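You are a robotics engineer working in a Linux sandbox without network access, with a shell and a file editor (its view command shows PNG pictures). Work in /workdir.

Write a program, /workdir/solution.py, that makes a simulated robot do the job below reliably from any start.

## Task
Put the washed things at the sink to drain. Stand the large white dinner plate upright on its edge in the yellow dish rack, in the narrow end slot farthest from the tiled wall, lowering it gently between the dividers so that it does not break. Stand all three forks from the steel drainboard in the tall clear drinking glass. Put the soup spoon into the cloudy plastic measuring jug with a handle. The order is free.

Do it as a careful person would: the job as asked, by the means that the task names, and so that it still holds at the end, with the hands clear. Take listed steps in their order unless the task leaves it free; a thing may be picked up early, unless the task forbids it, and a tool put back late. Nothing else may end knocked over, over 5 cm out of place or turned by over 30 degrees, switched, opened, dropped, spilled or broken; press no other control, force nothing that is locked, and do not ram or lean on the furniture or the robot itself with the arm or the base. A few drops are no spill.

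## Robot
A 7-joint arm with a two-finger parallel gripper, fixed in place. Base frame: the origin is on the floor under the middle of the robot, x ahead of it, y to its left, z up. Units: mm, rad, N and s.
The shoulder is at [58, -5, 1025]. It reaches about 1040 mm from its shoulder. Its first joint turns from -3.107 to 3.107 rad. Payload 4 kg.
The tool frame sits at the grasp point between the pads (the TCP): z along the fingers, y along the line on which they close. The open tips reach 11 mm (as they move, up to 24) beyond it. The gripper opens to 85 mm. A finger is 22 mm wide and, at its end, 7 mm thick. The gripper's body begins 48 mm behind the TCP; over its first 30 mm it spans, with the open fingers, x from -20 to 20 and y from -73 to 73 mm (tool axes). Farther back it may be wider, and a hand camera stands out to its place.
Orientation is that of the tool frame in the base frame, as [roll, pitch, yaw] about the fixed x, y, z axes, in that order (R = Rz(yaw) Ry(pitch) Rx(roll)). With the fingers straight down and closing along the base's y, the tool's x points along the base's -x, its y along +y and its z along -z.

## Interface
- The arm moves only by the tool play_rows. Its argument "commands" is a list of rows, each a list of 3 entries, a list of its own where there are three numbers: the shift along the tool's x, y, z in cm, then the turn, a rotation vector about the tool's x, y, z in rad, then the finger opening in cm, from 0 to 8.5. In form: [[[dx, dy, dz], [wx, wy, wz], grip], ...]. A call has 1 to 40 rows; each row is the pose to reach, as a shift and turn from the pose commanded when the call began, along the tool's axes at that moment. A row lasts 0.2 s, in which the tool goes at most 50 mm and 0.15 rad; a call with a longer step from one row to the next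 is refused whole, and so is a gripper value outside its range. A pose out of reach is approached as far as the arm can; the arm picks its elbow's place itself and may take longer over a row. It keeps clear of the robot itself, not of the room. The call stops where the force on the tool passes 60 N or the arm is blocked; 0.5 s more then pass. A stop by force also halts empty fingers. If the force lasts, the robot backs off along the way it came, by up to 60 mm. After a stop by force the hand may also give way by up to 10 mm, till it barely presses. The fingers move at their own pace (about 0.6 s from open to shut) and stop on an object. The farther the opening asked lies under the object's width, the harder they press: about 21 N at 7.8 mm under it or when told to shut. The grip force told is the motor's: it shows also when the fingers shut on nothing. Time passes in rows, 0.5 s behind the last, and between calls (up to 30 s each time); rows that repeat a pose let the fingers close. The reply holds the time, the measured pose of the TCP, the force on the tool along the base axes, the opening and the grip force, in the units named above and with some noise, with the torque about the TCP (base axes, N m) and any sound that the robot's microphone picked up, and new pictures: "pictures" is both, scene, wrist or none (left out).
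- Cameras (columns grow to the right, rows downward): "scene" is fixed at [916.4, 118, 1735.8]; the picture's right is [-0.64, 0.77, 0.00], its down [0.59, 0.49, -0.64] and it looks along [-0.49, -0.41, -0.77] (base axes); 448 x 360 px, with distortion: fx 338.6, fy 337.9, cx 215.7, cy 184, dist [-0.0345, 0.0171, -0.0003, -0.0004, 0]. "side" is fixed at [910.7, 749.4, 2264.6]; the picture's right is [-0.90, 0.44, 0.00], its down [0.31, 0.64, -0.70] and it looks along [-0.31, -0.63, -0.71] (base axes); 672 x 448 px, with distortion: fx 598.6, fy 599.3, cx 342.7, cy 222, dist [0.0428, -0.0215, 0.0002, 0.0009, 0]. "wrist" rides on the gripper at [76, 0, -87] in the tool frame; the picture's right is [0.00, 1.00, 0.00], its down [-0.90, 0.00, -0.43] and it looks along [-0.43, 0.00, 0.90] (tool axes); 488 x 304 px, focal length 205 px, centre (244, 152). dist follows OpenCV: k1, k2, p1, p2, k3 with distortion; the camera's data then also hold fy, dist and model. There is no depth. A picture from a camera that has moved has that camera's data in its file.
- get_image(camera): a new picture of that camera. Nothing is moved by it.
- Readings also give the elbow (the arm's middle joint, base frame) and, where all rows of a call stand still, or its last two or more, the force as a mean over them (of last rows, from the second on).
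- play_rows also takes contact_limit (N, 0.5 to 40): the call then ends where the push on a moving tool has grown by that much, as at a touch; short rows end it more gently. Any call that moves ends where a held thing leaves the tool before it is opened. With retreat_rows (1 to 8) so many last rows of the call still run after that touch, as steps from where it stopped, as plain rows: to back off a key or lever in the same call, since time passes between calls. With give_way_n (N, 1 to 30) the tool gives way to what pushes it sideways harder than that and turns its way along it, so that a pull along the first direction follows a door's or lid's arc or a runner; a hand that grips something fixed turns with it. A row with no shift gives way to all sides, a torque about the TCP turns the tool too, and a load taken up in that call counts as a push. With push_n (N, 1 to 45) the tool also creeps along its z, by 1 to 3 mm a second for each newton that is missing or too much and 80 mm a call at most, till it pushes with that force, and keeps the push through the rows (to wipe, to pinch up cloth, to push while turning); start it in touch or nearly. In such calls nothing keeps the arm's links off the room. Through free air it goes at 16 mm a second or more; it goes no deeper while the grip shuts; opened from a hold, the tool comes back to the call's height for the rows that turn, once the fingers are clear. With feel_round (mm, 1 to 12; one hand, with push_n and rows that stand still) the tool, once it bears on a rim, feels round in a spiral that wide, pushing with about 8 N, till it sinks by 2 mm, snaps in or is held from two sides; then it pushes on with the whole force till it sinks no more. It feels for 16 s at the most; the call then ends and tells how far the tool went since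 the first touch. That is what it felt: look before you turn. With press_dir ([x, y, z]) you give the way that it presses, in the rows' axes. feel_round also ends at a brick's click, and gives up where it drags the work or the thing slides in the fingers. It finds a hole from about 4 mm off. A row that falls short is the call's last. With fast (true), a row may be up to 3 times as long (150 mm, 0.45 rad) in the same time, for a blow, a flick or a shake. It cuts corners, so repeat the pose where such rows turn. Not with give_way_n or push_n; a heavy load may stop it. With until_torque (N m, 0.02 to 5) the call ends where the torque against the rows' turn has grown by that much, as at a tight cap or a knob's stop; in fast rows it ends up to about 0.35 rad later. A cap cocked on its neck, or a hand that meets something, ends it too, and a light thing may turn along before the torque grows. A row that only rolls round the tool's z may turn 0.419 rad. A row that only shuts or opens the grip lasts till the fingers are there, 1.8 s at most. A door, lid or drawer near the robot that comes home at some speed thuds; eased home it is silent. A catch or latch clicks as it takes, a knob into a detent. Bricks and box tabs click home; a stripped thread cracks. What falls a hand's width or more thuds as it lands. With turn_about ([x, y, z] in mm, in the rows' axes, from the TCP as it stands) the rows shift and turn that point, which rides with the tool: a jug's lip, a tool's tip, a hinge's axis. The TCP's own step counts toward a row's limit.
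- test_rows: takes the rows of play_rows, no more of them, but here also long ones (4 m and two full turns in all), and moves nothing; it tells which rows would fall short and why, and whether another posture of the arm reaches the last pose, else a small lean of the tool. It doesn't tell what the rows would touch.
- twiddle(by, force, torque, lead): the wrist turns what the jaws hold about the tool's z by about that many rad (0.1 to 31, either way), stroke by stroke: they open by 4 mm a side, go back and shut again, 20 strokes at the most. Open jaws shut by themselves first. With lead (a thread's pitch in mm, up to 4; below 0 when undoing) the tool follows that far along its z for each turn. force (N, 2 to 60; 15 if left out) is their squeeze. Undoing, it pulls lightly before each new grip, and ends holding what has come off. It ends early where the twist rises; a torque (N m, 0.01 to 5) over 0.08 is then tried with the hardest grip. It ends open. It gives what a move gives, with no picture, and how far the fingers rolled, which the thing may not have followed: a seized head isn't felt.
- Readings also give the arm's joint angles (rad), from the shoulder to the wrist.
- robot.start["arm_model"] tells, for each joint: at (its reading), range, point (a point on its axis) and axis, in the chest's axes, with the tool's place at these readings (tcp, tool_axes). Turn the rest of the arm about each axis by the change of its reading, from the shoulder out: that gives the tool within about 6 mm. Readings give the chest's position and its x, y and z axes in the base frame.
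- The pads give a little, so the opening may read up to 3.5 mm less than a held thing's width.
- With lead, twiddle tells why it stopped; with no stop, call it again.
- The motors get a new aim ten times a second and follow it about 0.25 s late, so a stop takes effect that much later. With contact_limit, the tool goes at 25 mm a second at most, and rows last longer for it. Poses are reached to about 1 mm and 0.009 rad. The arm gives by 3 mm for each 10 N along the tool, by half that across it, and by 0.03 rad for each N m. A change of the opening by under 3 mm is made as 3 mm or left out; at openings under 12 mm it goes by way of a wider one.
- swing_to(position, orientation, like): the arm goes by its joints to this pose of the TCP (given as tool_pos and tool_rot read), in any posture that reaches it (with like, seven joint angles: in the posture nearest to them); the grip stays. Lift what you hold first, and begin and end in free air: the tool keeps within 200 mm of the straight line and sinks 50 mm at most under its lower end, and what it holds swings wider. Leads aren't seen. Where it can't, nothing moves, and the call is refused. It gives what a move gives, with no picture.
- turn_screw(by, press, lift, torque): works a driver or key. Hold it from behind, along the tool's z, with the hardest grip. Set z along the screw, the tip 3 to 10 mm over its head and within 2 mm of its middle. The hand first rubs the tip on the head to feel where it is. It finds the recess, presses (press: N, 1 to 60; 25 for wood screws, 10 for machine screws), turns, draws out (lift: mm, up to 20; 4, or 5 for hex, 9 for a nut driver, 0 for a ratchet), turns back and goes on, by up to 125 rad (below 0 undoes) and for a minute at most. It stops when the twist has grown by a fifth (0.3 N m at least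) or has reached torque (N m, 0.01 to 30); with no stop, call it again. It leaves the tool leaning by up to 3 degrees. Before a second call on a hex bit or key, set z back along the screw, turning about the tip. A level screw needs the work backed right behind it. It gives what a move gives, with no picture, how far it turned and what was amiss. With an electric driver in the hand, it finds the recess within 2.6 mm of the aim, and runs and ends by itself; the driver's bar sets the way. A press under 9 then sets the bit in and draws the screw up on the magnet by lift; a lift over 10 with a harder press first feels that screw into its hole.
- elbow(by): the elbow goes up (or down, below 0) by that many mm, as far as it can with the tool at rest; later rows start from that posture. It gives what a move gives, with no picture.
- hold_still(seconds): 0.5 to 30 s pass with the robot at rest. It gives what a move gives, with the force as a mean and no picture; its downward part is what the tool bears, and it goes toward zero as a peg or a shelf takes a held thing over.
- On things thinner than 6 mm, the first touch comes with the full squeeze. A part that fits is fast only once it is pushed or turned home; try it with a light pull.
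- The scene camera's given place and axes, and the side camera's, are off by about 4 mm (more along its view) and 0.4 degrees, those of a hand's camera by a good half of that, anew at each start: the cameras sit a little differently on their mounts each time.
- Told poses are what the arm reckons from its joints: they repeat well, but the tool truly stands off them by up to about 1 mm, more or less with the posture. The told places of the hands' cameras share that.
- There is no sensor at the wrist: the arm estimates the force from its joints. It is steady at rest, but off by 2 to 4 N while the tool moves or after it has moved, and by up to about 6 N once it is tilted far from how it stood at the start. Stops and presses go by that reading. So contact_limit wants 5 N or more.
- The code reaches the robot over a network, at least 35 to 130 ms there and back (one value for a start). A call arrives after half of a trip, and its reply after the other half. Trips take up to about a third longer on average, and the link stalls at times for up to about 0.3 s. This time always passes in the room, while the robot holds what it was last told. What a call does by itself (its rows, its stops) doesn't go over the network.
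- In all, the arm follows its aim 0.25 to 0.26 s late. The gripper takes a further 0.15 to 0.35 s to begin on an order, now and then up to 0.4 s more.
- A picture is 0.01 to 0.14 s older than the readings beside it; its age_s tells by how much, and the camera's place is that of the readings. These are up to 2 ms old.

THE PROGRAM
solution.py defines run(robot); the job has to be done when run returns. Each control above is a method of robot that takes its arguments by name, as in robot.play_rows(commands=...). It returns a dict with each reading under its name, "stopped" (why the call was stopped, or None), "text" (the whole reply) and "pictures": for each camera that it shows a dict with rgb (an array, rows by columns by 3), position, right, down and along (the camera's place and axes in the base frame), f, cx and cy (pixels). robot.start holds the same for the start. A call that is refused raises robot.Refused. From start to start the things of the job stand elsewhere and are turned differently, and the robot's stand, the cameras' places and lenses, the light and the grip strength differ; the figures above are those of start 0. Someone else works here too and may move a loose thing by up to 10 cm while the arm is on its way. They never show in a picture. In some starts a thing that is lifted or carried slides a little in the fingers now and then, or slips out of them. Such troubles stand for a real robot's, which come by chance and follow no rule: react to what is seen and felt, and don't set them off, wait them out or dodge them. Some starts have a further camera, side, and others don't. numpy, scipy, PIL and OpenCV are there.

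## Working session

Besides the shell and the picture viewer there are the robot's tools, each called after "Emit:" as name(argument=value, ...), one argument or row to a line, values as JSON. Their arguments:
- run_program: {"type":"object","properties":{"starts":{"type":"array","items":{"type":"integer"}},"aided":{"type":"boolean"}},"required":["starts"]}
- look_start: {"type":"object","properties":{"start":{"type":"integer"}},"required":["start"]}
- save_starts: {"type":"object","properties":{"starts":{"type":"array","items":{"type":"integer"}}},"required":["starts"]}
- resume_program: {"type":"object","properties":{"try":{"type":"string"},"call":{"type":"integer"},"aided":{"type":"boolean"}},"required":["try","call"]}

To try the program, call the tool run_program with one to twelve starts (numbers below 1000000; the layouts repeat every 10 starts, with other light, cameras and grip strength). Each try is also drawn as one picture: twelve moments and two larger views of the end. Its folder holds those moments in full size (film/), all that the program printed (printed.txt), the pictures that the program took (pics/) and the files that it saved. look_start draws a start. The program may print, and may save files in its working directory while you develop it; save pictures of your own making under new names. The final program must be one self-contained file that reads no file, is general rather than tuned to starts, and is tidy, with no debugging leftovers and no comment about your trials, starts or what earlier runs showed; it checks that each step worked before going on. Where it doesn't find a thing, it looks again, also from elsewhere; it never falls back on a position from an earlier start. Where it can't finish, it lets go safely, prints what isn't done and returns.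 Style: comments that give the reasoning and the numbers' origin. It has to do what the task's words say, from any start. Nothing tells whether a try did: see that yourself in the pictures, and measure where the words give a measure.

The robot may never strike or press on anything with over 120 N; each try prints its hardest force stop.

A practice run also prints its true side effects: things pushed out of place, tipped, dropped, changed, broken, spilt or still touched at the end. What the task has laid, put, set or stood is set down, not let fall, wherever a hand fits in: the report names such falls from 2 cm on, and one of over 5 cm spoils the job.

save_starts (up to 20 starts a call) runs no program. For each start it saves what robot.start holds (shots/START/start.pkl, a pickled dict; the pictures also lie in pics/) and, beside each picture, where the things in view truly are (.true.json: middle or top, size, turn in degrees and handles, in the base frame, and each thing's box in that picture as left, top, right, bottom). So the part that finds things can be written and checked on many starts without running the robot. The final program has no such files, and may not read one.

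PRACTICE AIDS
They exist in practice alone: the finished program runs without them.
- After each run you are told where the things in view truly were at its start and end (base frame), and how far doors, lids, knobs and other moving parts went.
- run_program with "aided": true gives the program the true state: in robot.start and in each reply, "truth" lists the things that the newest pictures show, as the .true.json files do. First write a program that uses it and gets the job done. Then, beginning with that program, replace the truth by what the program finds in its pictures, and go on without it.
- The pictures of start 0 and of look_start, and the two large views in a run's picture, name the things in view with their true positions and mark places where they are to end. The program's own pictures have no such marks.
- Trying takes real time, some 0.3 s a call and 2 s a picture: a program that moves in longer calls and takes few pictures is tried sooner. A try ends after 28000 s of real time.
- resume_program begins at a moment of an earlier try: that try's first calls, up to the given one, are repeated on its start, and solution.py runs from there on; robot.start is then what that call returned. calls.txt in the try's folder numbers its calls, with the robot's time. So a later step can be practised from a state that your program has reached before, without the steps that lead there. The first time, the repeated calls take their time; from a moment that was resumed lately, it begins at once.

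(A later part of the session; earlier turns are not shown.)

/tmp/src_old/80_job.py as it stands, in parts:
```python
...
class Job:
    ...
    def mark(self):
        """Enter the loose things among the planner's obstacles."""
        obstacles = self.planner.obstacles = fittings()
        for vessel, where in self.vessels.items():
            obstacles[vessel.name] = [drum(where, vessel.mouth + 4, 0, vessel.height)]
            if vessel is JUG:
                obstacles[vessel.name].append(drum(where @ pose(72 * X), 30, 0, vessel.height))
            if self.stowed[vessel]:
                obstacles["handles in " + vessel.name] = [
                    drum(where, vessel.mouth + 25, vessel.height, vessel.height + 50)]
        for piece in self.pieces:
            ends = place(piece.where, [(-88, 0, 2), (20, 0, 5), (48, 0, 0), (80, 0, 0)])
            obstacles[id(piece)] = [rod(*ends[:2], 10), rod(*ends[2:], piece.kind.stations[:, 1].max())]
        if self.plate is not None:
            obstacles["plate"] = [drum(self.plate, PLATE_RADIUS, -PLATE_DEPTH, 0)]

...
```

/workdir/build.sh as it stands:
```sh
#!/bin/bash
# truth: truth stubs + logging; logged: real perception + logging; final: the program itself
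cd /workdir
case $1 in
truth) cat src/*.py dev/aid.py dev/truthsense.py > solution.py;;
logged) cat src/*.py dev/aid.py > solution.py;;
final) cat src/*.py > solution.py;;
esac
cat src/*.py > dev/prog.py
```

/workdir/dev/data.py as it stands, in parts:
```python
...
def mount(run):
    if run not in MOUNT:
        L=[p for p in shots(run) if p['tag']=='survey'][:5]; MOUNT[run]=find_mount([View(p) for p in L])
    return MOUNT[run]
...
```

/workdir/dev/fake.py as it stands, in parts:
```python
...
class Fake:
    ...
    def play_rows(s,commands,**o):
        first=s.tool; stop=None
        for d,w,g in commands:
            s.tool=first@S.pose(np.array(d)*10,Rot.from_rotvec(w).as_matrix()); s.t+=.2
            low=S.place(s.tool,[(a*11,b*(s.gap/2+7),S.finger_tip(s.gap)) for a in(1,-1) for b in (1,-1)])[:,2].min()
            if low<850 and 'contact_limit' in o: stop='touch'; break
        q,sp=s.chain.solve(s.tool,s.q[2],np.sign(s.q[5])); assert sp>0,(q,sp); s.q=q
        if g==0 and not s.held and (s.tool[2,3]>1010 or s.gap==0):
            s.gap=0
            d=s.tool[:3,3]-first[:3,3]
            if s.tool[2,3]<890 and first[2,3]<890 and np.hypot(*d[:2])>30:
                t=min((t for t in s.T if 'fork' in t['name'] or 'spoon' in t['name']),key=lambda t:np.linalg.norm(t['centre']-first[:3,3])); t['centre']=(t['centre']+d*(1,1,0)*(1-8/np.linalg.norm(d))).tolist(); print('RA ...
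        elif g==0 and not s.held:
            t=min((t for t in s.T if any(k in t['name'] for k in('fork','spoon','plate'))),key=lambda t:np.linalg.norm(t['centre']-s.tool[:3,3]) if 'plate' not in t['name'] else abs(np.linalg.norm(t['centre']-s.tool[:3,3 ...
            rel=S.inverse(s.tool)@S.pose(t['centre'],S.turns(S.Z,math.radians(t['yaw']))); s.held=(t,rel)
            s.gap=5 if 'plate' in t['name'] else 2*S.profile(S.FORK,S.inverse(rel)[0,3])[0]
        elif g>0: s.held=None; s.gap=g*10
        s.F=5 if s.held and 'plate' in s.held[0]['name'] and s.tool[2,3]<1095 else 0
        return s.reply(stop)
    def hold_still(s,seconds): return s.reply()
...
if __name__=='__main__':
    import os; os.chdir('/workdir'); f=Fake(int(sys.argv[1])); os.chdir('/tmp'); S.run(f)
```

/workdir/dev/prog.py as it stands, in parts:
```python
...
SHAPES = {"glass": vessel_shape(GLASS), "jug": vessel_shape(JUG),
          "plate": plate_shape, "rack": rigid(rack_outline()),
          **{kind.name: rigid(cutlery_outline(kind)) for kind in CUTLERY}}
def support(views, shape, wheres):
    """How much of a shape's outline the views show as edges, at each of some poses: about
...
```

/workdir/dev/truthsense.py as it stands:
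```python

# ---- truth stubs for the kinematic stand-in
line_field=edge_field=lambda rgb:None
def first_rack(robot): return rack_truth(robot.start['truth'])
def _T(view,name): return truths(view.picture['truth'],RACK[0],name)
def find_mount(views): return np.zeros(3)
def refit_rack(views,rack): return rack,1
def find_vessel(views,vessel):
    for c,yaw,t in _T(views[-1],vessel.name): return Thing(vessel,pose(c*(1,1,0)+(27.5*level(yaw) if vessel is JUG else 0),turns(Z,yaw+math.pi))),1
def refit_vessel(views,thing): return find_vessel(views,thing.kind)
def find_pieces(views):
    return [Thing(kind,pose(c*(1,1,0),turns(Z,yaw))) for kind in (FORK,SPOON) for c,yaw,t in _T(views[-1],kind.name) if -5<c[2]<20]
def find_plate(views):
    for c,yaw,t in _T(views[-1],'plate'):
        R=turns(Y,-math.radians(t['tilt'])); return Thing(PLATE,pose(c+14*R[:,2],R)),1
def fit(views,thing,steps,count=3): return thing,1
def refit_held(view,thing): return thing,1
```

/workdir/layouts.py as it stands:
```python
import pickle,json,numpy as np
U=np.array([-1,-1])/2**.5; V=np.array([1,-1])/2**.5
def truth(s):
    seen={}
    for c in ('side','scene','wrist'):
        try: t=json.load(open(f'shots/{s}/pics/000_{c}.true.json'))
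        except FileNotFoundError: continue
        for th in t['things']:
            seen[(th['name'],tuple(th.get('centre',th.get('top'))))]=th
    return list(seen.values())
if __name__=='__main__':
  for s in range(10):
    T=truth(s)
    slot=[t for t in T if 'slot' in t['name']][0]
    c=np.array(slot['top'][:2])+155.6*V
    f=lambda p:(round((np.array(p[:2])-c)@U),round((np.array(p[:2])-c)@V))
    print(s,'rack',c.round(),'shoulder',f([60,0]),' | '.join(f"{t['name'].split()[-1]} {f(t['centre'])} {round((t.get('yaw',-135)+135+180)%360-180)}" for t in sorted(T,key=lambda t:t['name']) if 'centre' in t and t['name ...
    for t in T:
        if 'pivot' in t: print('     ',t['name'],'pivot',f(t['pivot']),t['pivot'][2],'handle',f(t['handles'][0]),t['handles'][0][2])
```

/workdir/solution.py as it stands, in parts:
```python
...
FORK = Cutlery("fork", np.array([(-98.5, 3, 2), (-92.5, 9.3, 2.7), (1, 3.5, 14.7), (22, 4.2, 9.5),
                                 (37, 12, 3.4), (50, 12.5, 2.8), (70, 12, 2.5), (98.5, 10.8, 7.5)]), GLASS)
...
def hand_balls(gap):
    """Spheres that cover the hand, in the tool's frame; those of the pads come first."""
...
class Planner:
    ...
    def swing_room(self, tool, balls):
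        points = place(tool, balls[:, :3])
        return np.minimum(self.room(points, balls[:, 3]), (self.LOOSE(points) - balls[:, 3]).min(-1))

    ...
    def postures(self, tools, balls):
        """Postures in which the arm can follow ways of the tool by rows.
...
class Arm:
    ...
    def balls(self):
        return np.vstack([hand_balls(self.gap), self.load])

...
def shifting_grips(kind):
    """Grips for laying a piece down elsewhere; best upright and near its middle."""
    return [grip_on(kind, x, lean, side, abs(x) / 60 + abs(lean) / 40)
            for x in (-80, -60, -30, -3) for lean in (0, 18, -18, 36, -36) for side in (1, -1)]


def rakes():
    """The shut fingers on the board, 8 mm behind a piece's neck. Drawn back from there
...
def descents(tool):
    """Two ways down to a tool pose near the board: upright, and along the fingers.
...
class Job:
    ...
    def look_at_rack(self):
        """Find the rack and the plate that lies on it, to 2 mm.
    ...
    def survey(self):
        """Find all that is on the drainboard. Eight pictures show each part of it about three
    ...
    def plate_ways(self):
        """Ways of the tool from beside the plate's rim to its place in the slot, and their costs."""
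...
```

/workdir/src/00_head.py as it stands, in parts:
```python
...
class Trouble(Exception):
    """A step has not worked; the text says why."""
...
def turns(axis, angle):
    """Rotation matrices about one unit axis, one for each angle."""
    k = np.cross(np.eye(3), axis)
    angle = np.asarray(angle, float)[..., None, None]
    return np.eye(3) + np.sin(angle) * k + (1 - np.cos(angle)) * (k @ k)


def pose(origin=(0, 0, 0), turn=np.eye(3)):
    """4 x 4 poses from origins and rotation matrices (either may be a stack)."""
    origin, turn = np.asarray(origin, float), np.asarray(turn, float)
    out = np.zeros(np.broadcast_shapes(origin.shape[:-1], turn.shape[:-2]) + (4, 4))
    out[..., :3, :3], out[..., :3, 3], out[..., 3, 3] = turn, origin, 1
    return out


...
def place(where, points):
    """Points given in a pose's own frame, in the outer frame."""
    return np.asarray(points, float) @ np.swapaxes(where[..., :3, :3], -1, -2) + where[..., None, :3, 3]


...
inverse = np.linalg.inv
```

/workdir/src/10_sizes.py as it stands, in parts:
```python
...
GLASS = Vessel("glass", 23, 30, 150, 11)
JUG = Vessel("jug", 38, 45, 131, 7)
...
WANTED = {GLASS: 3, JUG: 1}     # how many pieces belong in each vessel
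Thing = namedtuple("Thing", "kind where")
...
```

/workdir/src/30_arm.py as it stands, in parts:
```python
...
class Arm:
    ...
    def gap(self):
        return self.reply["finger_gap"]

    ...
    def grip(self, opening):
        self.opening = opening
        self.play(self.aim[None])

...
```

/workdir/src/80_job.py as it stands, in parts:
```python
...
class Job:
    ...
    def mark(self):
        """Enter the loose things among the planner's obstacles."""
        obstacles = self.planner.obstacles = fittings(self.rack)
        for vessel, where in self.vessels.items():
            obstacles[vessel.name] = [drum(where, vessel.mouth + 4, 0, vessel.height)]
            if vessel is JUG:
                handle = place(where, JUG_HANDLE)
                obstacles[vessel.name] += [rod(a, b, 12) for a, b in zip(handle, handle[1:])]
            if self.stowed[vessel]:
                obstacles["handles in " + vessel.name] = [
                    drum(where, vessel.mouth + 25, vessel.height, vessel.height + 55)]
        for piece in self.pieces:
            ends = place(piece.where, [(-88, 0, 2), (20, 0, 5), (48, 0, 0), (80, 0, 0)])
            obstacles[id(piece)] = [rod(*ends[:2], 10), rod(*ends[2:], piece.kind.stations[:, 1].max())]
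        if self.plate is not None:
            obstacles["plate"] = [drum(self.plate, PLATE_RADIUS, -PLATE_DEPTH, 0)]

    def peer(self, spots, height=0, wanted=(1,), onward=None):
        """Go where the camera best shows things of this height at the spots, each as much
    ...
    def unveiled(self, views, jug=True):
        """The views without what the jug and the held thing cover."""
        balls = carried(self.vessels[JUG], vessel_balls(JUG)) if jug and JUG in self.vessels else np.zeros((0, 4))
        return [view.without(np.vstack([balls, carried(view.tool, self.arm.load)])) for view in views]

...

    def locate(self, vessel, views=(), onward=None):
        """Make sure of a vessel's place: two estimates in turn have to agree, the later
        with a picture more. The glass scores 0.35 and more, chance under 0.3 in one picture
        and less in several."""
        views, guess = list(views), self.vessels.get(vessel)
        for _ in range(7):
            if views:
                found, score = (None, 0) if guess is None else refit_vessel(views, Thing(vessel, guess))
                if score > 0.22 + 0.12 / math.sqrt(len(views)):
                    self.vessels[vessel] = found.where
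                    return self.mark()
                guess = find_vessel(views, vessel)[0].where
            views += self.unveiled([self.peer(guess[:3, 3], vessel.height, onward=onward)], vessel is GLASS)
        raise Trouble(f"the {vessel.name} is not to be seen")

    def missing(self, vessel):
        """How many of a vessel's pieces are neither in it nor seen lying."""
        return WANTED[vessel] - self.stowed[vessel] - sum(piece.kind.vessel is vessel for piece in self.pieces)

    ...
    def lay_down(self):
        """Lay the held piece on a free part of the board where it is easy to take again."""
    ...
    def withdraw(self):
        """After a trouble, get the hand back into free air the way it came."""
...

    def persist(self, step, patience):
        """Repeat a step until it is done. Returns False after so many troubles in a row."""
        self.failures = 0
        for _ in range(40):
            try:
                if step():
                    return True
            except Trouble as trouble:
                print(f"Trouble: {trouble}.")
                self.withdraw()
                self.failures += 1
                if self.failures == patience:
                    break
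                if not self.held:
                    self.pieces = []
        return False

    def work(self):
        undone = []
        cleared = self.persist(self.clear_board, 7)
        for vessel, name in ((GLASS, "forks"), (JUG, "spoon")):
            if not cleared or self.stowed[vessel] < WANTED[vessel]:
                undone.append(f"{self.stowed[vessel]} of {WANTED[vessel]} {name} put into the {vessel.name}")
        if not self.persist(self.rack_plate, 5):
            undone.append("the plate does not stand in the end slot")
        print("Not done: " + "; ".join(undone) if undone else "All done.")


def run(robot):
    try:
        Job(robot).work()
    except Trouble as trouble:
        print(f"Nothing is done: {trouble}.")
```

```bash
cd /workdir && python - <<'EOF'
p='src/80_job.py'; s=open(p).read()
s=s.replace("vessel.height, vessel.height + 55)]","vessel.height, vessel.height + 50)]")
a=s.index('    def locate('); b=s.index('    def missing(')
s=s[:a]+'''    def locate(self, vessel, views=(), onward=None):
        """Make sure of a vessel's place: fresh pictures have to bear out an earlier estimate.

        The glass mostly scores 0.4 and more. Chance gives up to 0.33 in one picture and less
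        in several, so each further look lowers the bar."""
        views, guess = list(views), self.vessels.get(vessel)
        for looks in range(7):
            if views:
                found, score = (None, 0) if guess is None else refit_vessel(views, Thing(vessel, guess))
                if score > 0.38 - 0.02 * looks:
                    self.vessels[vessel] = found.where
                    return self.mark()
                guess = find_vessel(views, vessel)[0].where
            views += self.unveiled([self.peer(guess[:3, 3], vessel.height, onward=onward)], vessel is GLASS)
        raise Trouble(f"the {vessel.name} is not to be seen")

'''+s[b:]
a=s.index('    def persist(');
s=s[:a]+'''    def persist(self, step, patience):
        """Repeat a step until it is done. Returns False after so many troubles in a row."""
        self.failures = 0
        for _ in range(40):
            try:
                if step():
                    return True
            except Trouble as trouble:
                print(f"Trouble: {trouble}.")
                self.withdraw()
                self.failures += 1
                if self.failures == patience:
                    break
                if not self.held:
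                    self.pieces = []
        return False

    def free_hand(self):
        if self.held:
            self.lay_down()
        return True

    def work(self):
        undone = []
        cleared = self.persist(self.clear_board, 7)
        for vessel, name in ((GLASS, "forks"), (JUG, "spoon")):
            if not cleared or self.stowed[vessel] < WANTED[vessel]:
                undone.append(f"{self.stowed[vessel]} of {WANTED[vessel]} {name} put into the {vessel.name}")
        if not (self.persist(self.free_hand, 4) and self.persist(self.rack_plate, 5)):
            undone.append("the plate does not stand in the end slot")
        print("Not done: " + "; ".join(undone) if undone else "All done.")


def run(robot):
    try:
        Job(robot).work()
    except Trouble as trouble:
        print(f"Nothing is done: {trouble}.")
'''
open(p,'w').write(s)
EOF
cat > dev/aid.py <<'EOF'

# ======== development logging (not part of the final program)
import pickle,sys,time,traceback
def rack_truth(T):
    slot=[t for t in T if 'slot' in t['name']][0]
    R=turns(Z,math.radians(slot['yaw'])); c=np.array(slot['top'],float)+155.6*R[:,1]; c[2]=850
    return pose(c,R)
SHOTS=[]; RACK=[None]; JOB=[None]; SEEN={}; LOG=[]; NOW={}; LAST={}
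def log(t,loud=False):
    t=f'[{LAST.get("calls",0)} t{LAST.get("time",0):.0f}] {t}'; LOG.append(t)
    if loud: print(t)
def truths(T,rack,name):
    out=[]
    for t in T or ():
        if name in t['name'] and 'centre' in t:
            c=place(inverse(rack),[t['centre']])[0]; yaw=math.radians(t.get('yaw',0))-math.atan2(rack[1,0],rack[0,0])
            out.append((c,yaw,t))
    return out
def versus(thing,where=None):
    """believed minus true middle, from the newest pictures that show it"""
    job=JOB[0]; where=thing.where if where is None else where; n=thing.kind.name.split()[-1]
    mid=place(where,[{'plate':(0,0,-14),'glass':(0,0,75),'jug':(27.5,0,65)}.get(n,(0,0,7.4))])[0]
    best=None
    for p in SHOTS[-1:-12:-1]:
        for c,yaw,t in truths(p['truth'],job.arm.to_base,n):
            if best is None or np.linalg.norm(mid-c)<np.linalg.norm(best[0])-20: best=(mid-c,yaw,t)
    if best is None: return f'{n} {mid.round()}'
    d=(math.degrees(math.atan2(where[1,0],where[0,0])-best[1])+180)%360-180
    return f'{thing.kind.name} {mid.round()} err {best[0].round(1)}'+(f' {d:.1f}deg' if n in('fork','spoon') and mid[2]<20 else f' tilt {best[2]["tilt"]}')
def logged(robot):
    class L:
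        start=robot.start; Refused=robot.Refused; last=robot.start; calls=0
        def __getattr__(s,k):
            f=getattr(robot,k)
            def g(**kw):
                L.calls+=1; LAST['calls']=L.calls
                fr=sys._getframe(1); names=[]
                while fr is not None:
                    if 'self' in fr.f_locals and isinstance(fr.f_locals['self'],Job) and fr.f_code.co_name not in ('work','move','carry','persist','clear_board','__init__','wrapped','<listcomp>'): names.append(f'{fr.f_code.co_name}')
                    fr=fr.f_back
                tag='/'.join(names[::-1])
                try: r=f(**kw)
                except robot.Refused as e:
                    log(f'{tag} REFUSED {str(e)[:40]} {np.round(L.last["joint angles"],2)} {np.round(kw.get("like",0),2)}'); raise
                job=JOB[0]
                if k=='get_image':
                    p=dict(r['pictures'][kw['camera']])
                    p.update(truth=r.get('truth'),cam=kw['camera'],gap=L.last['finger_gap'],call=L.calls,tool_pos=L.last['tool_pos'],tool_rot=L.last['tool_rot'],tag=tag)
                    if job: p.update(to_base=job.arm.to_base,held=job.held and (job.held.kind.name,job.held.where),stowed={v.name:n for v,n in job.stowed.items()},mount=job.arm.mount,
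                                     vessels={v.name:w for v,w in job.vessels.items()},pieces=[(x.kind.name,x.where) for x in job.pieces],plate=job.plate)
                    SHOTS.append(p); r['pictures'][kw['camera']]['truth']=r.get('truth')
                    if job and r.get('truth'):
                        tool=inverse(RACK[0])@job.arm.to_base@job.arm.tool
                        for n in ('fork','spoon','glass','jug','plate','rack'):
                            for c,yaw,t in truths(r['truth'],RACK[0],n):
                                if job.held and n in job.held.kind.name and np.linalg.norm(c-place(tool@job.held.where,[(0,0,0)])[0])<30: continue
                                if not any(np.linalg.norm(c-o)<(2.5 if c[2]<90 or n=='plate' else 15) for o in SEEN.get(n,[])):
                                    SEEN.setdefault(n,[]).append(c); log(f'     TRUE {n} {c.round()} yaw {round((math.degrees(yaw)+180)%360-180)} tilt {t["tilt"]} z {np.array(t["foot_top_z"])-850}')
                elif 'tool_pos' in r:
                    L.last=r; LAST['time']=r['time']
                    if r['stopped'] and 'feel_board' not in tag: log(f'{tag} STOP {r["stopped"][:50]} F {r["contact_force"]} z {r["tool_pos"][2]-850:.1f} gap {r["finger_gap"]}')
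                    if 'sound' in r['text'] or 'heard' in r['text']: log(f'{tag} SOUND {[l for l in r["text"].split(chr(10)) if "sound" in l or "heard" in l]}',True)
                return r
            return g
    return L()
def instrument():
    G=globals()
    def scored(name):
        f=G[name]
        def w(*a,**k):
            r=f(*a,**k); caller=sys._getframe(1).f_code.co_name
            if caller in('come_down','stow','take_plate','rack_plate','locate','look_at_rack','check_seat'):
                th=r[0]
                if name=='refit_rack': log(f'  {caller} rack {r[1]:.2f} '+(f'err {(inverse(RACK[0])@JOB[0].arm.to_base@th)[:2,3].round(1)} ' if RACK[0] is not None else '')+f'shift {th[:2,3].round(1)} mount {JOB[0].arm.mount.round(1)}')
                else: log(f'  {caller} {name if caller=="locate" else ""} {r[1]:.2f} '+versus(th,JOB[0].arm.tool@th.where if name=='refit_held' else None)+(f' slid {np.linalg.norm(place(th.where,[95*X])-place(a[1].where,[95*X])):.0f} gap {JOB[0].arm.gap:.1f}' if name=='refit_held' else ''))
            return r
        G[name]=w
    for n in ('fit','refit_held','refit_vessel','find_vessel','find_plate','refit_rack'): scored(n)
    fp=G['find_pieces']
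    def pieces(views):
        r=fp(views)
        for p in r: log(f'  piece {support(views,SHAPES[p.kind.name],p.where) if views[0].edges is not None else 0:.2f} '+versus(p))
        return r
    G['find_pieces']=pieces
    def method(name):
        f=getattr(Job,name)
        def wrapped(job,*a):
            extra=''
            if name in('take','rake'):
                t=a[0].grip.tool; w=a[0].piece.where
                extra=f' {a[0].piece.kind.name} {w[:2,3].round()} {math.degrees(math.atan2(w[1,0],w[0,0])):.0f}deg at x {place(t,[24*Z])[0,0]:.0f} lean {math.degrees(math.acos(-t[2,2])):.0f} cost {a[0].cost:.1f}'
            log(name.upper()+extra)
            try: return f(job,*a)
            except Trouble as e: log(f'!! {name}: {e}'); raise
            finally:
                if name=='take_plate' and job.held: log(f'  azimuth {math.degrees(math.atan2(-job.way[2,1,2],-job.way[2,0,2]))%360:.0f} gap {job.arm.gap}')
                if name=='take': log(f'  board {job.board:.1f} gap {job.arm.gap:.1f}')
        setattr(Job,name,wrapped)
    for n in ('survey','take','rake','lay_down','stow','take_plate','lower_plate'): method(n)
def run(robot):
    np.set_printoptions(suppress=True,linewidth=200)
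    instrument(); robot=logged(robot)
    if robot.start.get('truth'): RACK[0]=rack_truth(robot.start['truth'])
    t0=time.process_time()
    try:
        JOB[0]=Job(robot); JOB[0].work()
    except Exception: log(traceback.format_exc(),True)
    finally:
        log(f'END pictures {len(SHOTS)} cpu {time.process_time()-t0:.0f}',True)
        pickle.dump(SHOTS,open('shots.pkl','wb')); open('log.txt','w').write('\n'.join(LOG)+'\n')
EOF
python - <<'EOF'
s=open('/workdir/dev/truthsense.py').read().replace("line_field=edge_field=lambda rgb:None","line_field=edge_field=lambda rgb:None")
p='/workdir/dev/fake.py'; s=open(p).read()
s=s.replace("os.chdir('/tmp'); S.run(f)","os.makedirs(f'/tmp/f{sys.argv[1]}',exist_ok=True); os.chdir(f'/tmp/f{sys.argv[1]}'); S.run(f); os.remove('shots.pkl')")
s=s.replace("        elif g>0: s.held=None; s.gap=g*10","""        elif g>0:
            if s.held and s.held[0]['centre'][2]<875: s.held[0]['centre'][2]=857
            s.held=None; s.gap=g*10""")
open(p,'w').write(s)
EOF
./build.sh truth; cat > dev/allfake.sh <<'EOF'
export OMP_NUM_THREADS=1 OPENBLAS_NUM_THREADS=1
for s in "$@"; do echo $s; done | xargs -P2 -I{} sh -c 'python /workdir/dev/fake.py {} > /tmp/fake{}.txt 2>&1'
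for s in "$@"; do echo "== $s: $(grep -hE '\] (TAKE |RAKE|LAY|SURVEY)|azimuth' /tmp/f$s/log.txt | sed -E 's/^\[[^]]*\] //; s/ cost.*//; s/ gap.*//; s/TAKE //; s/ +/ /g' | tr '\n' ';' | cut -c1-600)"; grep -v RAKED /tmp/fake$s.txt | sort | uniq -c | cut -c1-200|tail -8; done
EOF
time bash dev/allfake.sh 0 1 2 3 4 5 6 7 8 9
```

```text
== 0: SURVEY;spoon [ 474. -192.] 0deg at x -55 lean 35;fork [ 470. -130.] -177deg at x -3 lean 0;LAY_DOWN;fork [ 386. -165.] 159deg at x -56 lean 28;fork [552. 32.] -85deg at x -5 lean 18;LAY_DOWN;fork [ 454. -108.] 16deg at x -54 lean 42;RAKE fork [608. -65.] -87deg at x 3 lean 30;SURVEY;fork [566. -67.] -87deg at x -3 lean 0;LAY_DOWN;fork [ 512. -116.] 29deg at x -54 lean 42;SURVEY; azimuth 227;
      1 All done.
      1 [303 t349] END pictures 79 cpu 25
== 1: SURVEY;fork [371. 18.] -39deg at x -3 lean 0;LAY_DOWN;fork [380. 68.] 48deg at x -56 lean 28;spoon [ 431. -158.] 15deg at x -3 lean 0;LAY_DOWN;spoon [393. -4.] 135deg at x -55 lean 35;fork [511. 117.] -83deg at x -5 lean 18;LAY_DOWN;fork [424. -23.] 151deg at x -56 lean 28;RAKE fork [609. -54.] 101deg at x 3 lean 30;SURVEY;fork [538. -68.] 101deg at x -54 lean 42;SURVEY; azimuth 227;
      1 All done.
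      1 [309 t364] END pictures 79 cpu 26
== 2: SURVEY;fork [420. 161.] 56deg at x -54 lean 42;spoon [ 475. -192.] 0deg at x -3 lean 0;LAY_DOWN;spoon [435. -8.] 5deg at x -55 lean 35;fork [ 467. -100.] 176deg at x -3 lean 0;LAY_DOWN;fork [425. -17.] -9deg at x -55 lean 35;RAKE fork [612. -96.] 87deg at x 3 lean 30;SURVEY;fork [570. -94.] 87deg at x -54 lean 42;SURVEY; azimuth 227;
      1 All done.
      1 [288 t344] END pictures 76 cpu 20
== 3: SURVEY;fork [593. 71.] 58deg at x -54 lean 42;fork [ 386. -129.] 1deg at x -3 lean 0;LAY_DOWN;fork [ 508. -147.] 13deg at x -3 lean 0;LAY_DOWN;fork [444. 73.] 117deg at x -54 lean 42;spoon [ 480. -216.] 8deg at x -3 lean 0;LAY_DOWN;spoon [ 534. -167.] 37deg at x -56 lean 28;fork [477. -62.] 0deg at x -3 lean 0;LAY_DOWN;fork [499. 46.] 102deg at x -54 lean 42;SURVEY; azimuth 227;
      1 All done.
      1 [287 t336] END pictures 71 cpu 26
== 4: SURVEY;fork [584. 68.] 30deg at x -54 lean 42;fork [ 569. -158.] 12deg at x -54 lean 42;spoon [ 353. -223.] 176deg at x -55 lean 35;fork [421. 23.] -103deg at x -3 lean 0;LAY_DOWN;fork [ 430. -188.] 21deg at x -54 lean 42;SURVEY; azimuth 227;
      1 All done.
      1 [229 t263] END pictures 62 cpu 13
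== 5: SURVEY;spoon [ 474. -193.] 0deg at x -54 lean 42;fork [477. -63.] 0deg at x -3 lean 0;LAY_DOWN;fork [ 452. -145.] 14deg at x -3 lean 0;LAY_DOWN;fork [ 520. -195.] -12deg at x -55 lean 35;fork [477. 2.] 0deg at x -83 lean 18;LAY_DOWN;fork [443. -22.] 133deg at x -55 lean 35;SURVEY;SURVEY;SURVEY;SURVEY;SURVEY;SURVEY; azimuth 227;
      1 Not done: 2 of 3 forks put into the glass; 1 of 1 spoon put into the jug
      7 Trouble: the hand cannot get at the cutlery that is left.
      1 [362 t418] END pictures 100 cpu 38
== 6: SURVEY;fork [554. 12.] -1deg at x -54 lean 42;fork [477. -62.] 0deg at x -54 lean 42;fork [ 477. -127.] 0deg at x -3 lean 0;LAY_DOWN;fork [498. -45.] 1deg at x -54 lean 42;spoon [ 474. -193.] 0deg at x -32 lean 18;LAY_DOWN;spoon [526. -72.] -27deg at x -54 lean 42;SURVEY; azimuth 227;
      1 All done.
      1 [240 t263] END pictures 65 cpu 23
== 7: SURVEY;spoon [ 474. -193.] 0deg at x -56 lean 28;fork [536. 83.] 69deg at x -54 lean 42;fork [338. 16.] -149deg at x -30 lean 0;LAY_DOWN;fork [532. 38.] 94deg at x -54 lean 42;fork [ 477. -129.] 0deg at x -32 lean 18;LAY_DOWN;fork [ 527. -143.] -41deg at x -54 lean 42;SURVEY; azimuth 227;
      1 All done.
      1 [255 t297] END pictures 65 cpu 17
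== 8: SURVEY;fork [342. -22.] 178deg at x -56 lean 28;fork [431. -81.] -171deg at x -3 lean 0;SURVEY;fork [342. -22.] 178deg at x -56 lean 28;fork [584. 146.] -142deg at x -5 lean 18;LAY_DOWN;fork [413. -31.] 131deg at x -54 lean 42;spoon [ 474. -193.] 0deg at x -32 lean 18;LAY_DOWN;spoon [458. -55.] -6deg at x -54 lean 42;SURVEY; azimuth 227;
      1 All done.
      1 Trouble: the fingers have shut to 14 mm, which is not the fork's width.
      1 [297 t346] END pictures 76 cpu 27
== 9: SURVEY;spoon [ 474. -193.] 0deg at x -54 lean 42;fork [ 511. -129.] 9deg at x -56 lean 28;SURVEY;SURVEY;SURVEY;SURVEY;SURVEY;SURVEY; azimuth 227;
      1 Not done: 1 of 3 forks put into the glass; 1 of 1 spoon put into the jug
      7 Trouble: the hand cannot get at the cutlery that is left.
      1 [255 t279] END pictures 83 cpu 27
real	2m10.375s
user	4m2.811s
sys	0m6.261s
```

```bash
cd /workdir && cat > dev/off.py <<'EOF'
import sys; sys.path.insert(0,'/workdir/dev')
from fake import *
from solution import *
np.set_printoptions(suppress=True,linewidth=200,precision=2)
def job(n):
    f=Fake(n); S.RACK[0]=rack_truth(f.T)
    j=S.JOB[0]=Job(logged(f)); j.look_at_rack(); j.survey()
    return j
def why(j,tools,balls,skip=()):
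    out={}
    for name,parts in j.planner.obstacles.items():
        if name in skip: continue
        for k,d in enumerate(parts):
            r=(d(place(tools,balls[:,:3]))-balls[:,3]); 
            if r.min()<6: out[f'{name if isinstance(name,str) else "piece"}{k}']=(round(r.min()),*[int(i) for i in np.unravel_index(r.argmin(),r.shape)])
    return out
EOF
cat > t.py <<'EOF'
import sys; sys.path.insert(0,'dev')
from off import *
for n,at in ((5,(634,-139)),(9,(618,182)),(9,(375,131))):
    j=job(n); j.pieces=[p for p in j.pieces if np.linalg.norm(p.where[:2,3]-at)<5]; j.stowed={GLASS:1,JUG:1}; j.leaning={GLASS:1,JUG:1}; j.mark(); p=j.pieces[0]
    print(n,at)
    for g in rakes()+(shifting_grips(FORK)[::3] if at[0]<400 else []):
        tip=place(p.where@g.tool,[24*Z])[0]
        if at[0]>400 and tip[0]<at[0]: continue
        W=descents(p.where@g.tool)
        print('  ',tip.round(),round(math.degrees(math.acos(-g.tool[2,2]))),[(why(j,w,hand_balls(g.opening),(id(p),'counter')),round(j.planner.swing_room(w[0],hand_balls(0))),len(j.planner.postures(w[None],hand_balls(30))[0])) for w in W])
j=job(0)
for n in (0,1,3,4):
    j=job(n); ways,costs=j.plate_ways(); k,q,c=j.planner.postures(ways,j.arm.balls)
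    az=np.degrees(np.arctan2(-ways[:,2,1,2],-ways[:,2,0,2])).round()%360
    print(n,sorted(set(az.tolist())),sorted(set(az[k].tolist())))
EOF
python t.py | cut -c1-220
```

```text
5 (634, -139)
   [ 653. -136.   -0.] 0 [({'dishwasher0': (-35, 0, 40), 'dishwasher2': (-49, 6, 33)}, -35, 0), ({'dishwasher0': (-35, 0, 40), 'dishwasher2': (-49, 6, 33)}, -35, 0)]
   [ 657. -135.   -0.] 0 [({'dishwasher0': (-39, 0, 37), 'dishwasher2': (-52, 6, 33)}, -39, 0), ({'dishwasher0': (-39, 0, 37), 'dishwasher2': (-52, 6, 33)}, -39, 0)]
   [ 653. -136.   -0.] 0 [({'dishwasher0': (-33, 0, 25), 'dishwasher2': (-49, 6, 33)}, -33, 0), ({'dishwasher0': (-33, 0, 25), 'dishwasher2': (-49, 6, 33)}, -33, 0)]
   [ 657. -135.   -0.] 0 [({'dishwasher0': (-77, 0, 39), 'dishwasher2': (-52, 6, 33)}, -77, 0), ({'dishwasher0': (-77, 0, 39), 'dishwasher2': (-52, 6, 33)}, -77, 0)]
   [ 656. -135.    2.] 15 [({'dishwasher0': (-12, 0, 26), 'dishwasher2': (-32, 5, 39)}, -13, 16), ({'dishwasher0': (-12, 6, 26), 'dishwasher2': (-30, 7, 40)}, 17, 17)]
   [ 660. -134.    3.] 15 [({'dishwasher0': (-9, 0, 37), 'dishwasher2': (-30, 4, 37)}, -18, 13), ({'dishwasher0': (-9, 6, 37), 'dishwasher2': (-34, 4, 37)}, 17, 14)]
   [ 656. -135.    2.] 15 [({'dishwasher0': (-12, 0, 25), 'dishwasher2': (-25, 3, 30)}, -13, 16), ({'dishwasher0': (-12, 6, 25), 'dishwasher2': (-16, 3, 27)}, 17, 17)]
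   [ 660. -134.    3.] 15 [({'dishwasher0': (-47, 0, 39), 'dishwasher2': (-33, 6, 40)}, -47, 13), ({'dishwasher0': (-47, 6, 39), 'dishwasher2': (-33, 6, 40)}, -9, 14)]
   [ 659. -134.    3.] 30 [({'dishwasher2': (-22, 3, 24)}, -9, 13), ({'dishwasher2': (5, 4, 26)}, 37, 12)]
   [ 662. -133.    5.] 30 [({'dishwasher2': (-17, 1, 16)}, -14, 15), ({'dishwasher2': (-1, 5, 37)}, 35, 14)]
   [ 659. -134.    3.] 30 [({'dishwasher2': (-22, 3, 27)}, -9, 13), ({'dishwasher2': (5, 4, 25)}, 37, 12)]
   [ 662. -133.    5.] 30 [({'dishwasher0': (-13, 0, 39), 'dishwasher2': (-27, 5, 39)}, -14, 16), ({'dishwasher0': (-13, 6, 39), 'dishwasher2': (-37, 5, 39)}, 35, 15)]
   [ 662. -133.    5.] 42 [({'dishwasher2': (-13, 1, 18)}, -10, 9), ({}, 39, 9)]
   [ 665. -132.    7.] 42 [({'dishwasher2': (-12, 0, 1)}, -12, 13), ({}, 36, 10)]
   [ 662. -133.    5.] 42 [({'dishwasher2': (-13, 1, 17)}, -10, 9), ({}, 39, 9)]
   [ 665. -132.    7.] 42 [({'dishwasher2': (-25, 5, 39)}, -12, 13), ({'dishwasher2': (-12, 6, 39)}, 36, 12)]
9 (618, 182)
   [636. 189.  -0.] 0 [({'dishwasher0': (-17, 0, 25), 'dishwasher1': (-6, 0, 42), 'dishwasher2': (-32, 3, 34)}, -31, 0), ({'dishwasher0': (-17, 0, 25), 'dishwasher1': (-6, 0, 42), 'dishwasher2': (-32, 3, 34)}, -31, 0)]
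   [640. 189.  -0.] 0 [({'dishwasher0': (-64, 0, 39), 'dishwasher2': (-36, 3, 34)}, -64, 0), ({'dishwasher0': (-64, 0, 39), 'dishwasher2': (-36, 3, 34)}, -64, 0)]
   [636. 189.  -0.] 0 [({'dishwasher0': (-17, 0, 26), 'dishwasher2': (-32, 3, 34)}, -31, 0), ({'dishwasher0': (-17, 0, 26), 'dishwasher2': (-32, 3, 34)}, -31, 0)]
   [640. 189.  -0.] 0 [({'dishwasher0': (-23, 0, 37), 'dishwasher2': (-36, 3, 34)}, -35, 0), ({'dishwasher0': (-23, 0, 37), 'dishwasher2': (-36, 3, 34)}, -35, 0)]
   [639. 189.   2.] 15 [({'dishwasher0': (5, 0, 25), 'dishwasher2': (-3, 0, 31)}, -3, 0), ({'dishwasher0': (5, 6, 25)}, 22, 0)]
   [643. 190.   3.] 15 [({'dishwasher0': (-32, 0, 39), 'dishwasher2': (-35, 2, 42)}, -32, 0), ({'dishwasher0': (-32, 6, 39), 'dishwasher2': (-32, 0, 39)}, -32, 0)]
   [639. 189.   2.] 15 [({'dishwasher0': (5, 0, 26), 'dishwasher2': (-6, 2, 40)}, -3, 0), ({'dishwasher0': (5, 6, 26)}, 22, 0)]
   [643. 190.   3.] 15 [({'dishwasher2': (-28, 0, 37)}, -28, 0), ({}, 8, 0)]
   [642. 190.   3.] 30 [({}, 9, 0), ({}, 37, 0)]
   [646. 190.   5.] 30 [({'dishwasher0': (3, 0, 39), 'dishwasher2': (-30, 0, 39)}, -30, 0), ({'dishwasher0': (3, 6, 39)}, 35, 0)]
   [642. 190.   3.] 30 [({}, 9, 0), ({}, 37, 0)]
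   [646. 190.   5.] 30 [({'dishwasher2': (1, 0, 37)}, 1, 0), ({}, 35, 0)]
   [645. 190.   5.] 42 [({}, 18, 0), ({}, 39, 0)]
   [648. 191.   7.] 42 [({'dishwasher2': (-6, 1, 39)}, -5, 0), ({}, 36, 0)]
   [645. 190.   5.] 42 [({}, 18, 0), ({}, 39, 0)]
   [648. 191.   7.] 42 [({}, 25, 0), ({}, 36, 0)]
9 (375, 131)
   [362. 117.  -0.] 0 [({}, 36, 0), ({}, 36, 0)]
   [360. 114.  -0.] 0 [({}, 36, 0), ({}, 36, 0)]
   [362. 117.  -0.] 0 [({'handles in jug0': (-10, 5, 39)}, 36, 0), ({'handles in jug0': (-10, 5, 39)}, 36, 0)]
   [360. 114.  -0.] 0 [({}, 36, 0), ({}, 36, 0)]
   [360. 115.   2.] 15 [({}, 36, 0), ({}, 36, 0)]
   [358. 112.   3.] 15 [({}, 35, 0), ({}, 35, 0)]
   [360. 115.   2.] 15 [({}, 36, 0), ({}, 36, 0)]
   [358. 112.   3.] 15 [({}, 35, 0), ({}, 35, 0)]
   [358. 112.   3.] 30 [({}, 37, 0), ({'wall0': (-27, 0, 36)}, -27, 0)]
   [356. 110.   5.] 30 [({}, 35, 0), ({'wall0': (-23, 0, 36)}, -23, 0)]
   [358. 112.   3.] 30 [({}, 37, 0), ({'wall0': (-27, 0, 36)}, -27, 0)]
   [356. 110.   5.] 30 [({}, 35, 0), ({'wall0': (-23, 0, 36)}, -23, 0)]
   [357. 110.   5.] 42 [({}, 7, 0), ({'wall0': (-104, 0, 36)}, -104, 0)]
   [355. 107.   7.] 42 [({}, 9, 0), ({'wall0': (-100, 0, 36)}, -100, 0)]
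   [357. 110.   5.] 42 [({}, 7, 0), ({'wall0': (-104, 0, 36)}, -104, 0)]
   [355. 107.   7.] 42 [({}, 9, 0), ({'wall0': (-100, 0, 36)}, -100, 0)]
   [384. 148.  -0.] 0 [({}, 36, 0), ({}, 36, 0)]
   [387. 151.  -0.] 0 [({}, 36, 0), ({}, 36, 0)]
   [384. 148.  -0.] 0 [({}, 36, 0), ({}, 36, 0)]
   [387. 151.  -0.] 0 [({}, 36, 0), ({}, 36, 0)]
   [386. 150.   2.] 15 [({}, 36, 17), ({}, 36, 17)]
   [388. 153.   3.] 15 [({}, 35, 15), ({}, 35, 15)]
   [386. 150.   2.] 15 [({'handles in jug0': (-5, 5, 39)}, 36, 17), ({'handles in jug0': (-9, 5, 39)}, 36, 17)]
   [388. 153.   3.] 15 [({}, 35, 15), ({}, 35, 15)]
   [388. 153.   3.] 30 [({}, 37, 17), ({}, 37, 17)]
   [390. 156.   5.] 30 [({}, 35, 15), ({}, 35, 15)]
   [388. 153.   3.] 30 [({'jug0': (1, 7, 39), 'handles in jug0': (-20, 5, 39)}, 37, 17), ({'jug0': (1, 7, 39), 'handles in jug0': (-25, 5, 39)}, 37, 17)]
   [390. 156.   5.] 30 [({}, 35, 15), ({}, 29, 15)]
   [390. 155.   5.] 42 [({}, 39, 0), ({}, 13, 0)]
   [391. 158.   7.] 42 [({}, 36, 0), ({}, 26, 0)]
   [390. 155.   5.] 42 [({'jug0': (-4, 6, 39), 'handles in jug0': (-25, 4, 39)}, 39, 0), ({'jug0': (-4, 6, 39), 'handles in jug0': (-26, 5, 39), 'handles in glass0': (-9, 4, 42)}, 13, 0)]
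   [391. 158.   7.] 42 [({}, 36, 0), ({'handles in glass0': (-18, 3, 40)}, 11, 0)]
   [440.  84.  -1.] 0 [({'jug0': (0, 7, 37), 'handles in jug0': (-21, 5, 37)}, 17, 0), ({'jug0': (0, 7, 37), 'handles in jug0': (-21, 5, 37)}, 17, 0)]
   [438.  85.   3.] 18 [({'jug0': (-23, 7, 27), 'jug1': (-6, 6, 39), 'jug2': (-6, 6, 39), 'jug3': (-4, 7, 39), 'handles in jug0': (-41, 7, 33)}, 18, 15), ({'jug0': (-23, 7, 27), 'jug1': (-6, 6, 39), 'jug2': (-6, 6, 39), 
   [436.  87.   6.] 36 [({'jug0': (-46, 7, 24), 'jug1': (-2, 7, 32), 'jug2': (2, 6, 37), 'handles in jug0': (-45, 5, 29)}, 17, 0), ({'dishwasher0': (-18, 0, 36), 'jug0': (-46, 7, 24), 'jug1': (-3, 5, 37), 'jug2': (-3, 5,
   [444.  81.   6.] 36 [({'handles in jug0': (3, 6, 39)}, 17, 0), ({'handles in jug0': (3, 6, 39)}, 28, 0)]
   [422.  97.   3.] 18 [({'jug0': (-5, 7, 32), 'handles in jug0': (-34, 7, 33)}, 31, 15), ({'jug0': (-5, 7, 32), 'handles in jug0': (-34, 7, 33)}, 1, 15)]
   [426.  94.   3.] 18 [({'handles in jug0': (-13, 6, 39)}, 31, 0), ({'handles in jug0': (-13, 6, 39)}, 35, 0)]
   [428.  93.   6.] 36 [({}, 32, 0), ({}, 17, 0)]
   [400. 113.  -0.] 0 [({'jug0': (3, 7, 39), 'handles in jug0': (-19, 7, 42)}, 36, 0), ({'jug0': (3, 7, 39), 'handles in jug0': (-19, 7, 42)}, 36, 0)]
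   [402. 112.   3.] 18 [({}, 35, 0), ({}, 35, 0)]
   [396. 116.   6.] 36 [({'jug0': (-21, 7, 42), 'jug1': (-15, 7, 42), 'jug2': (2, 7, 42), 'handles in jug0': (-41, 5, 42)}, 25, 11), ({'jug0': (-21, 7, 42), 'jug1': (-15, 7, 42), 'jug2': (-3, 4, 39), 'handles in jug0': (
   [378. 129.   0.] 0 [({}, 36, 0), ({}, 36, 0)]
   [376. 130.   3.] 18 [({'jug0': (0, 7, 42), 'handles in jug0': (-35, 7, 42)}, 35, 8), ({'jug0': (0, 7, 42), 'handles in jug0': (-35, 7, 42)}, 34, 15)]
   [374. 132.   7.] 36 [({'jug0': (-1, 7, 33), 'handles in jug0': (-38, 7, 34)}, 36, 13), ({'jug0': (-1, 7, 33), 'handles in jug0': (-38, 7, 34)}, 0, 0)]
   [382. 126.   7.] 36 [({}, 36, 0), ({'wall0': (-17, 0, 36)}, -17, 0)]
0 [168.0, 192.0, 197.0, 203.0, 209.0, 215.0, 221.0, 227.0] [209.0, 215.0, 221.0, 227.0]
1 [168.0, 186.0, 192.0, 197.0, 203.0, 209.0, 215.0, 221.0, 227.0] [197.0, 203.0, 209.0, 215.0, 221.0, 227.0]
3 [168.0, 192.0, 197.0, 203.0, 209.0, 215.0, 221.0, 227.0] [192.0, 197.0, 203.0, 209.0, 215.0, 221.0, 227.0]
4 [168.0, 192.0, 197.0, 203.0, 209.0, 215.0, 221.0, 227.0] [209.0, 215.0, 221.0, 227.0]
```

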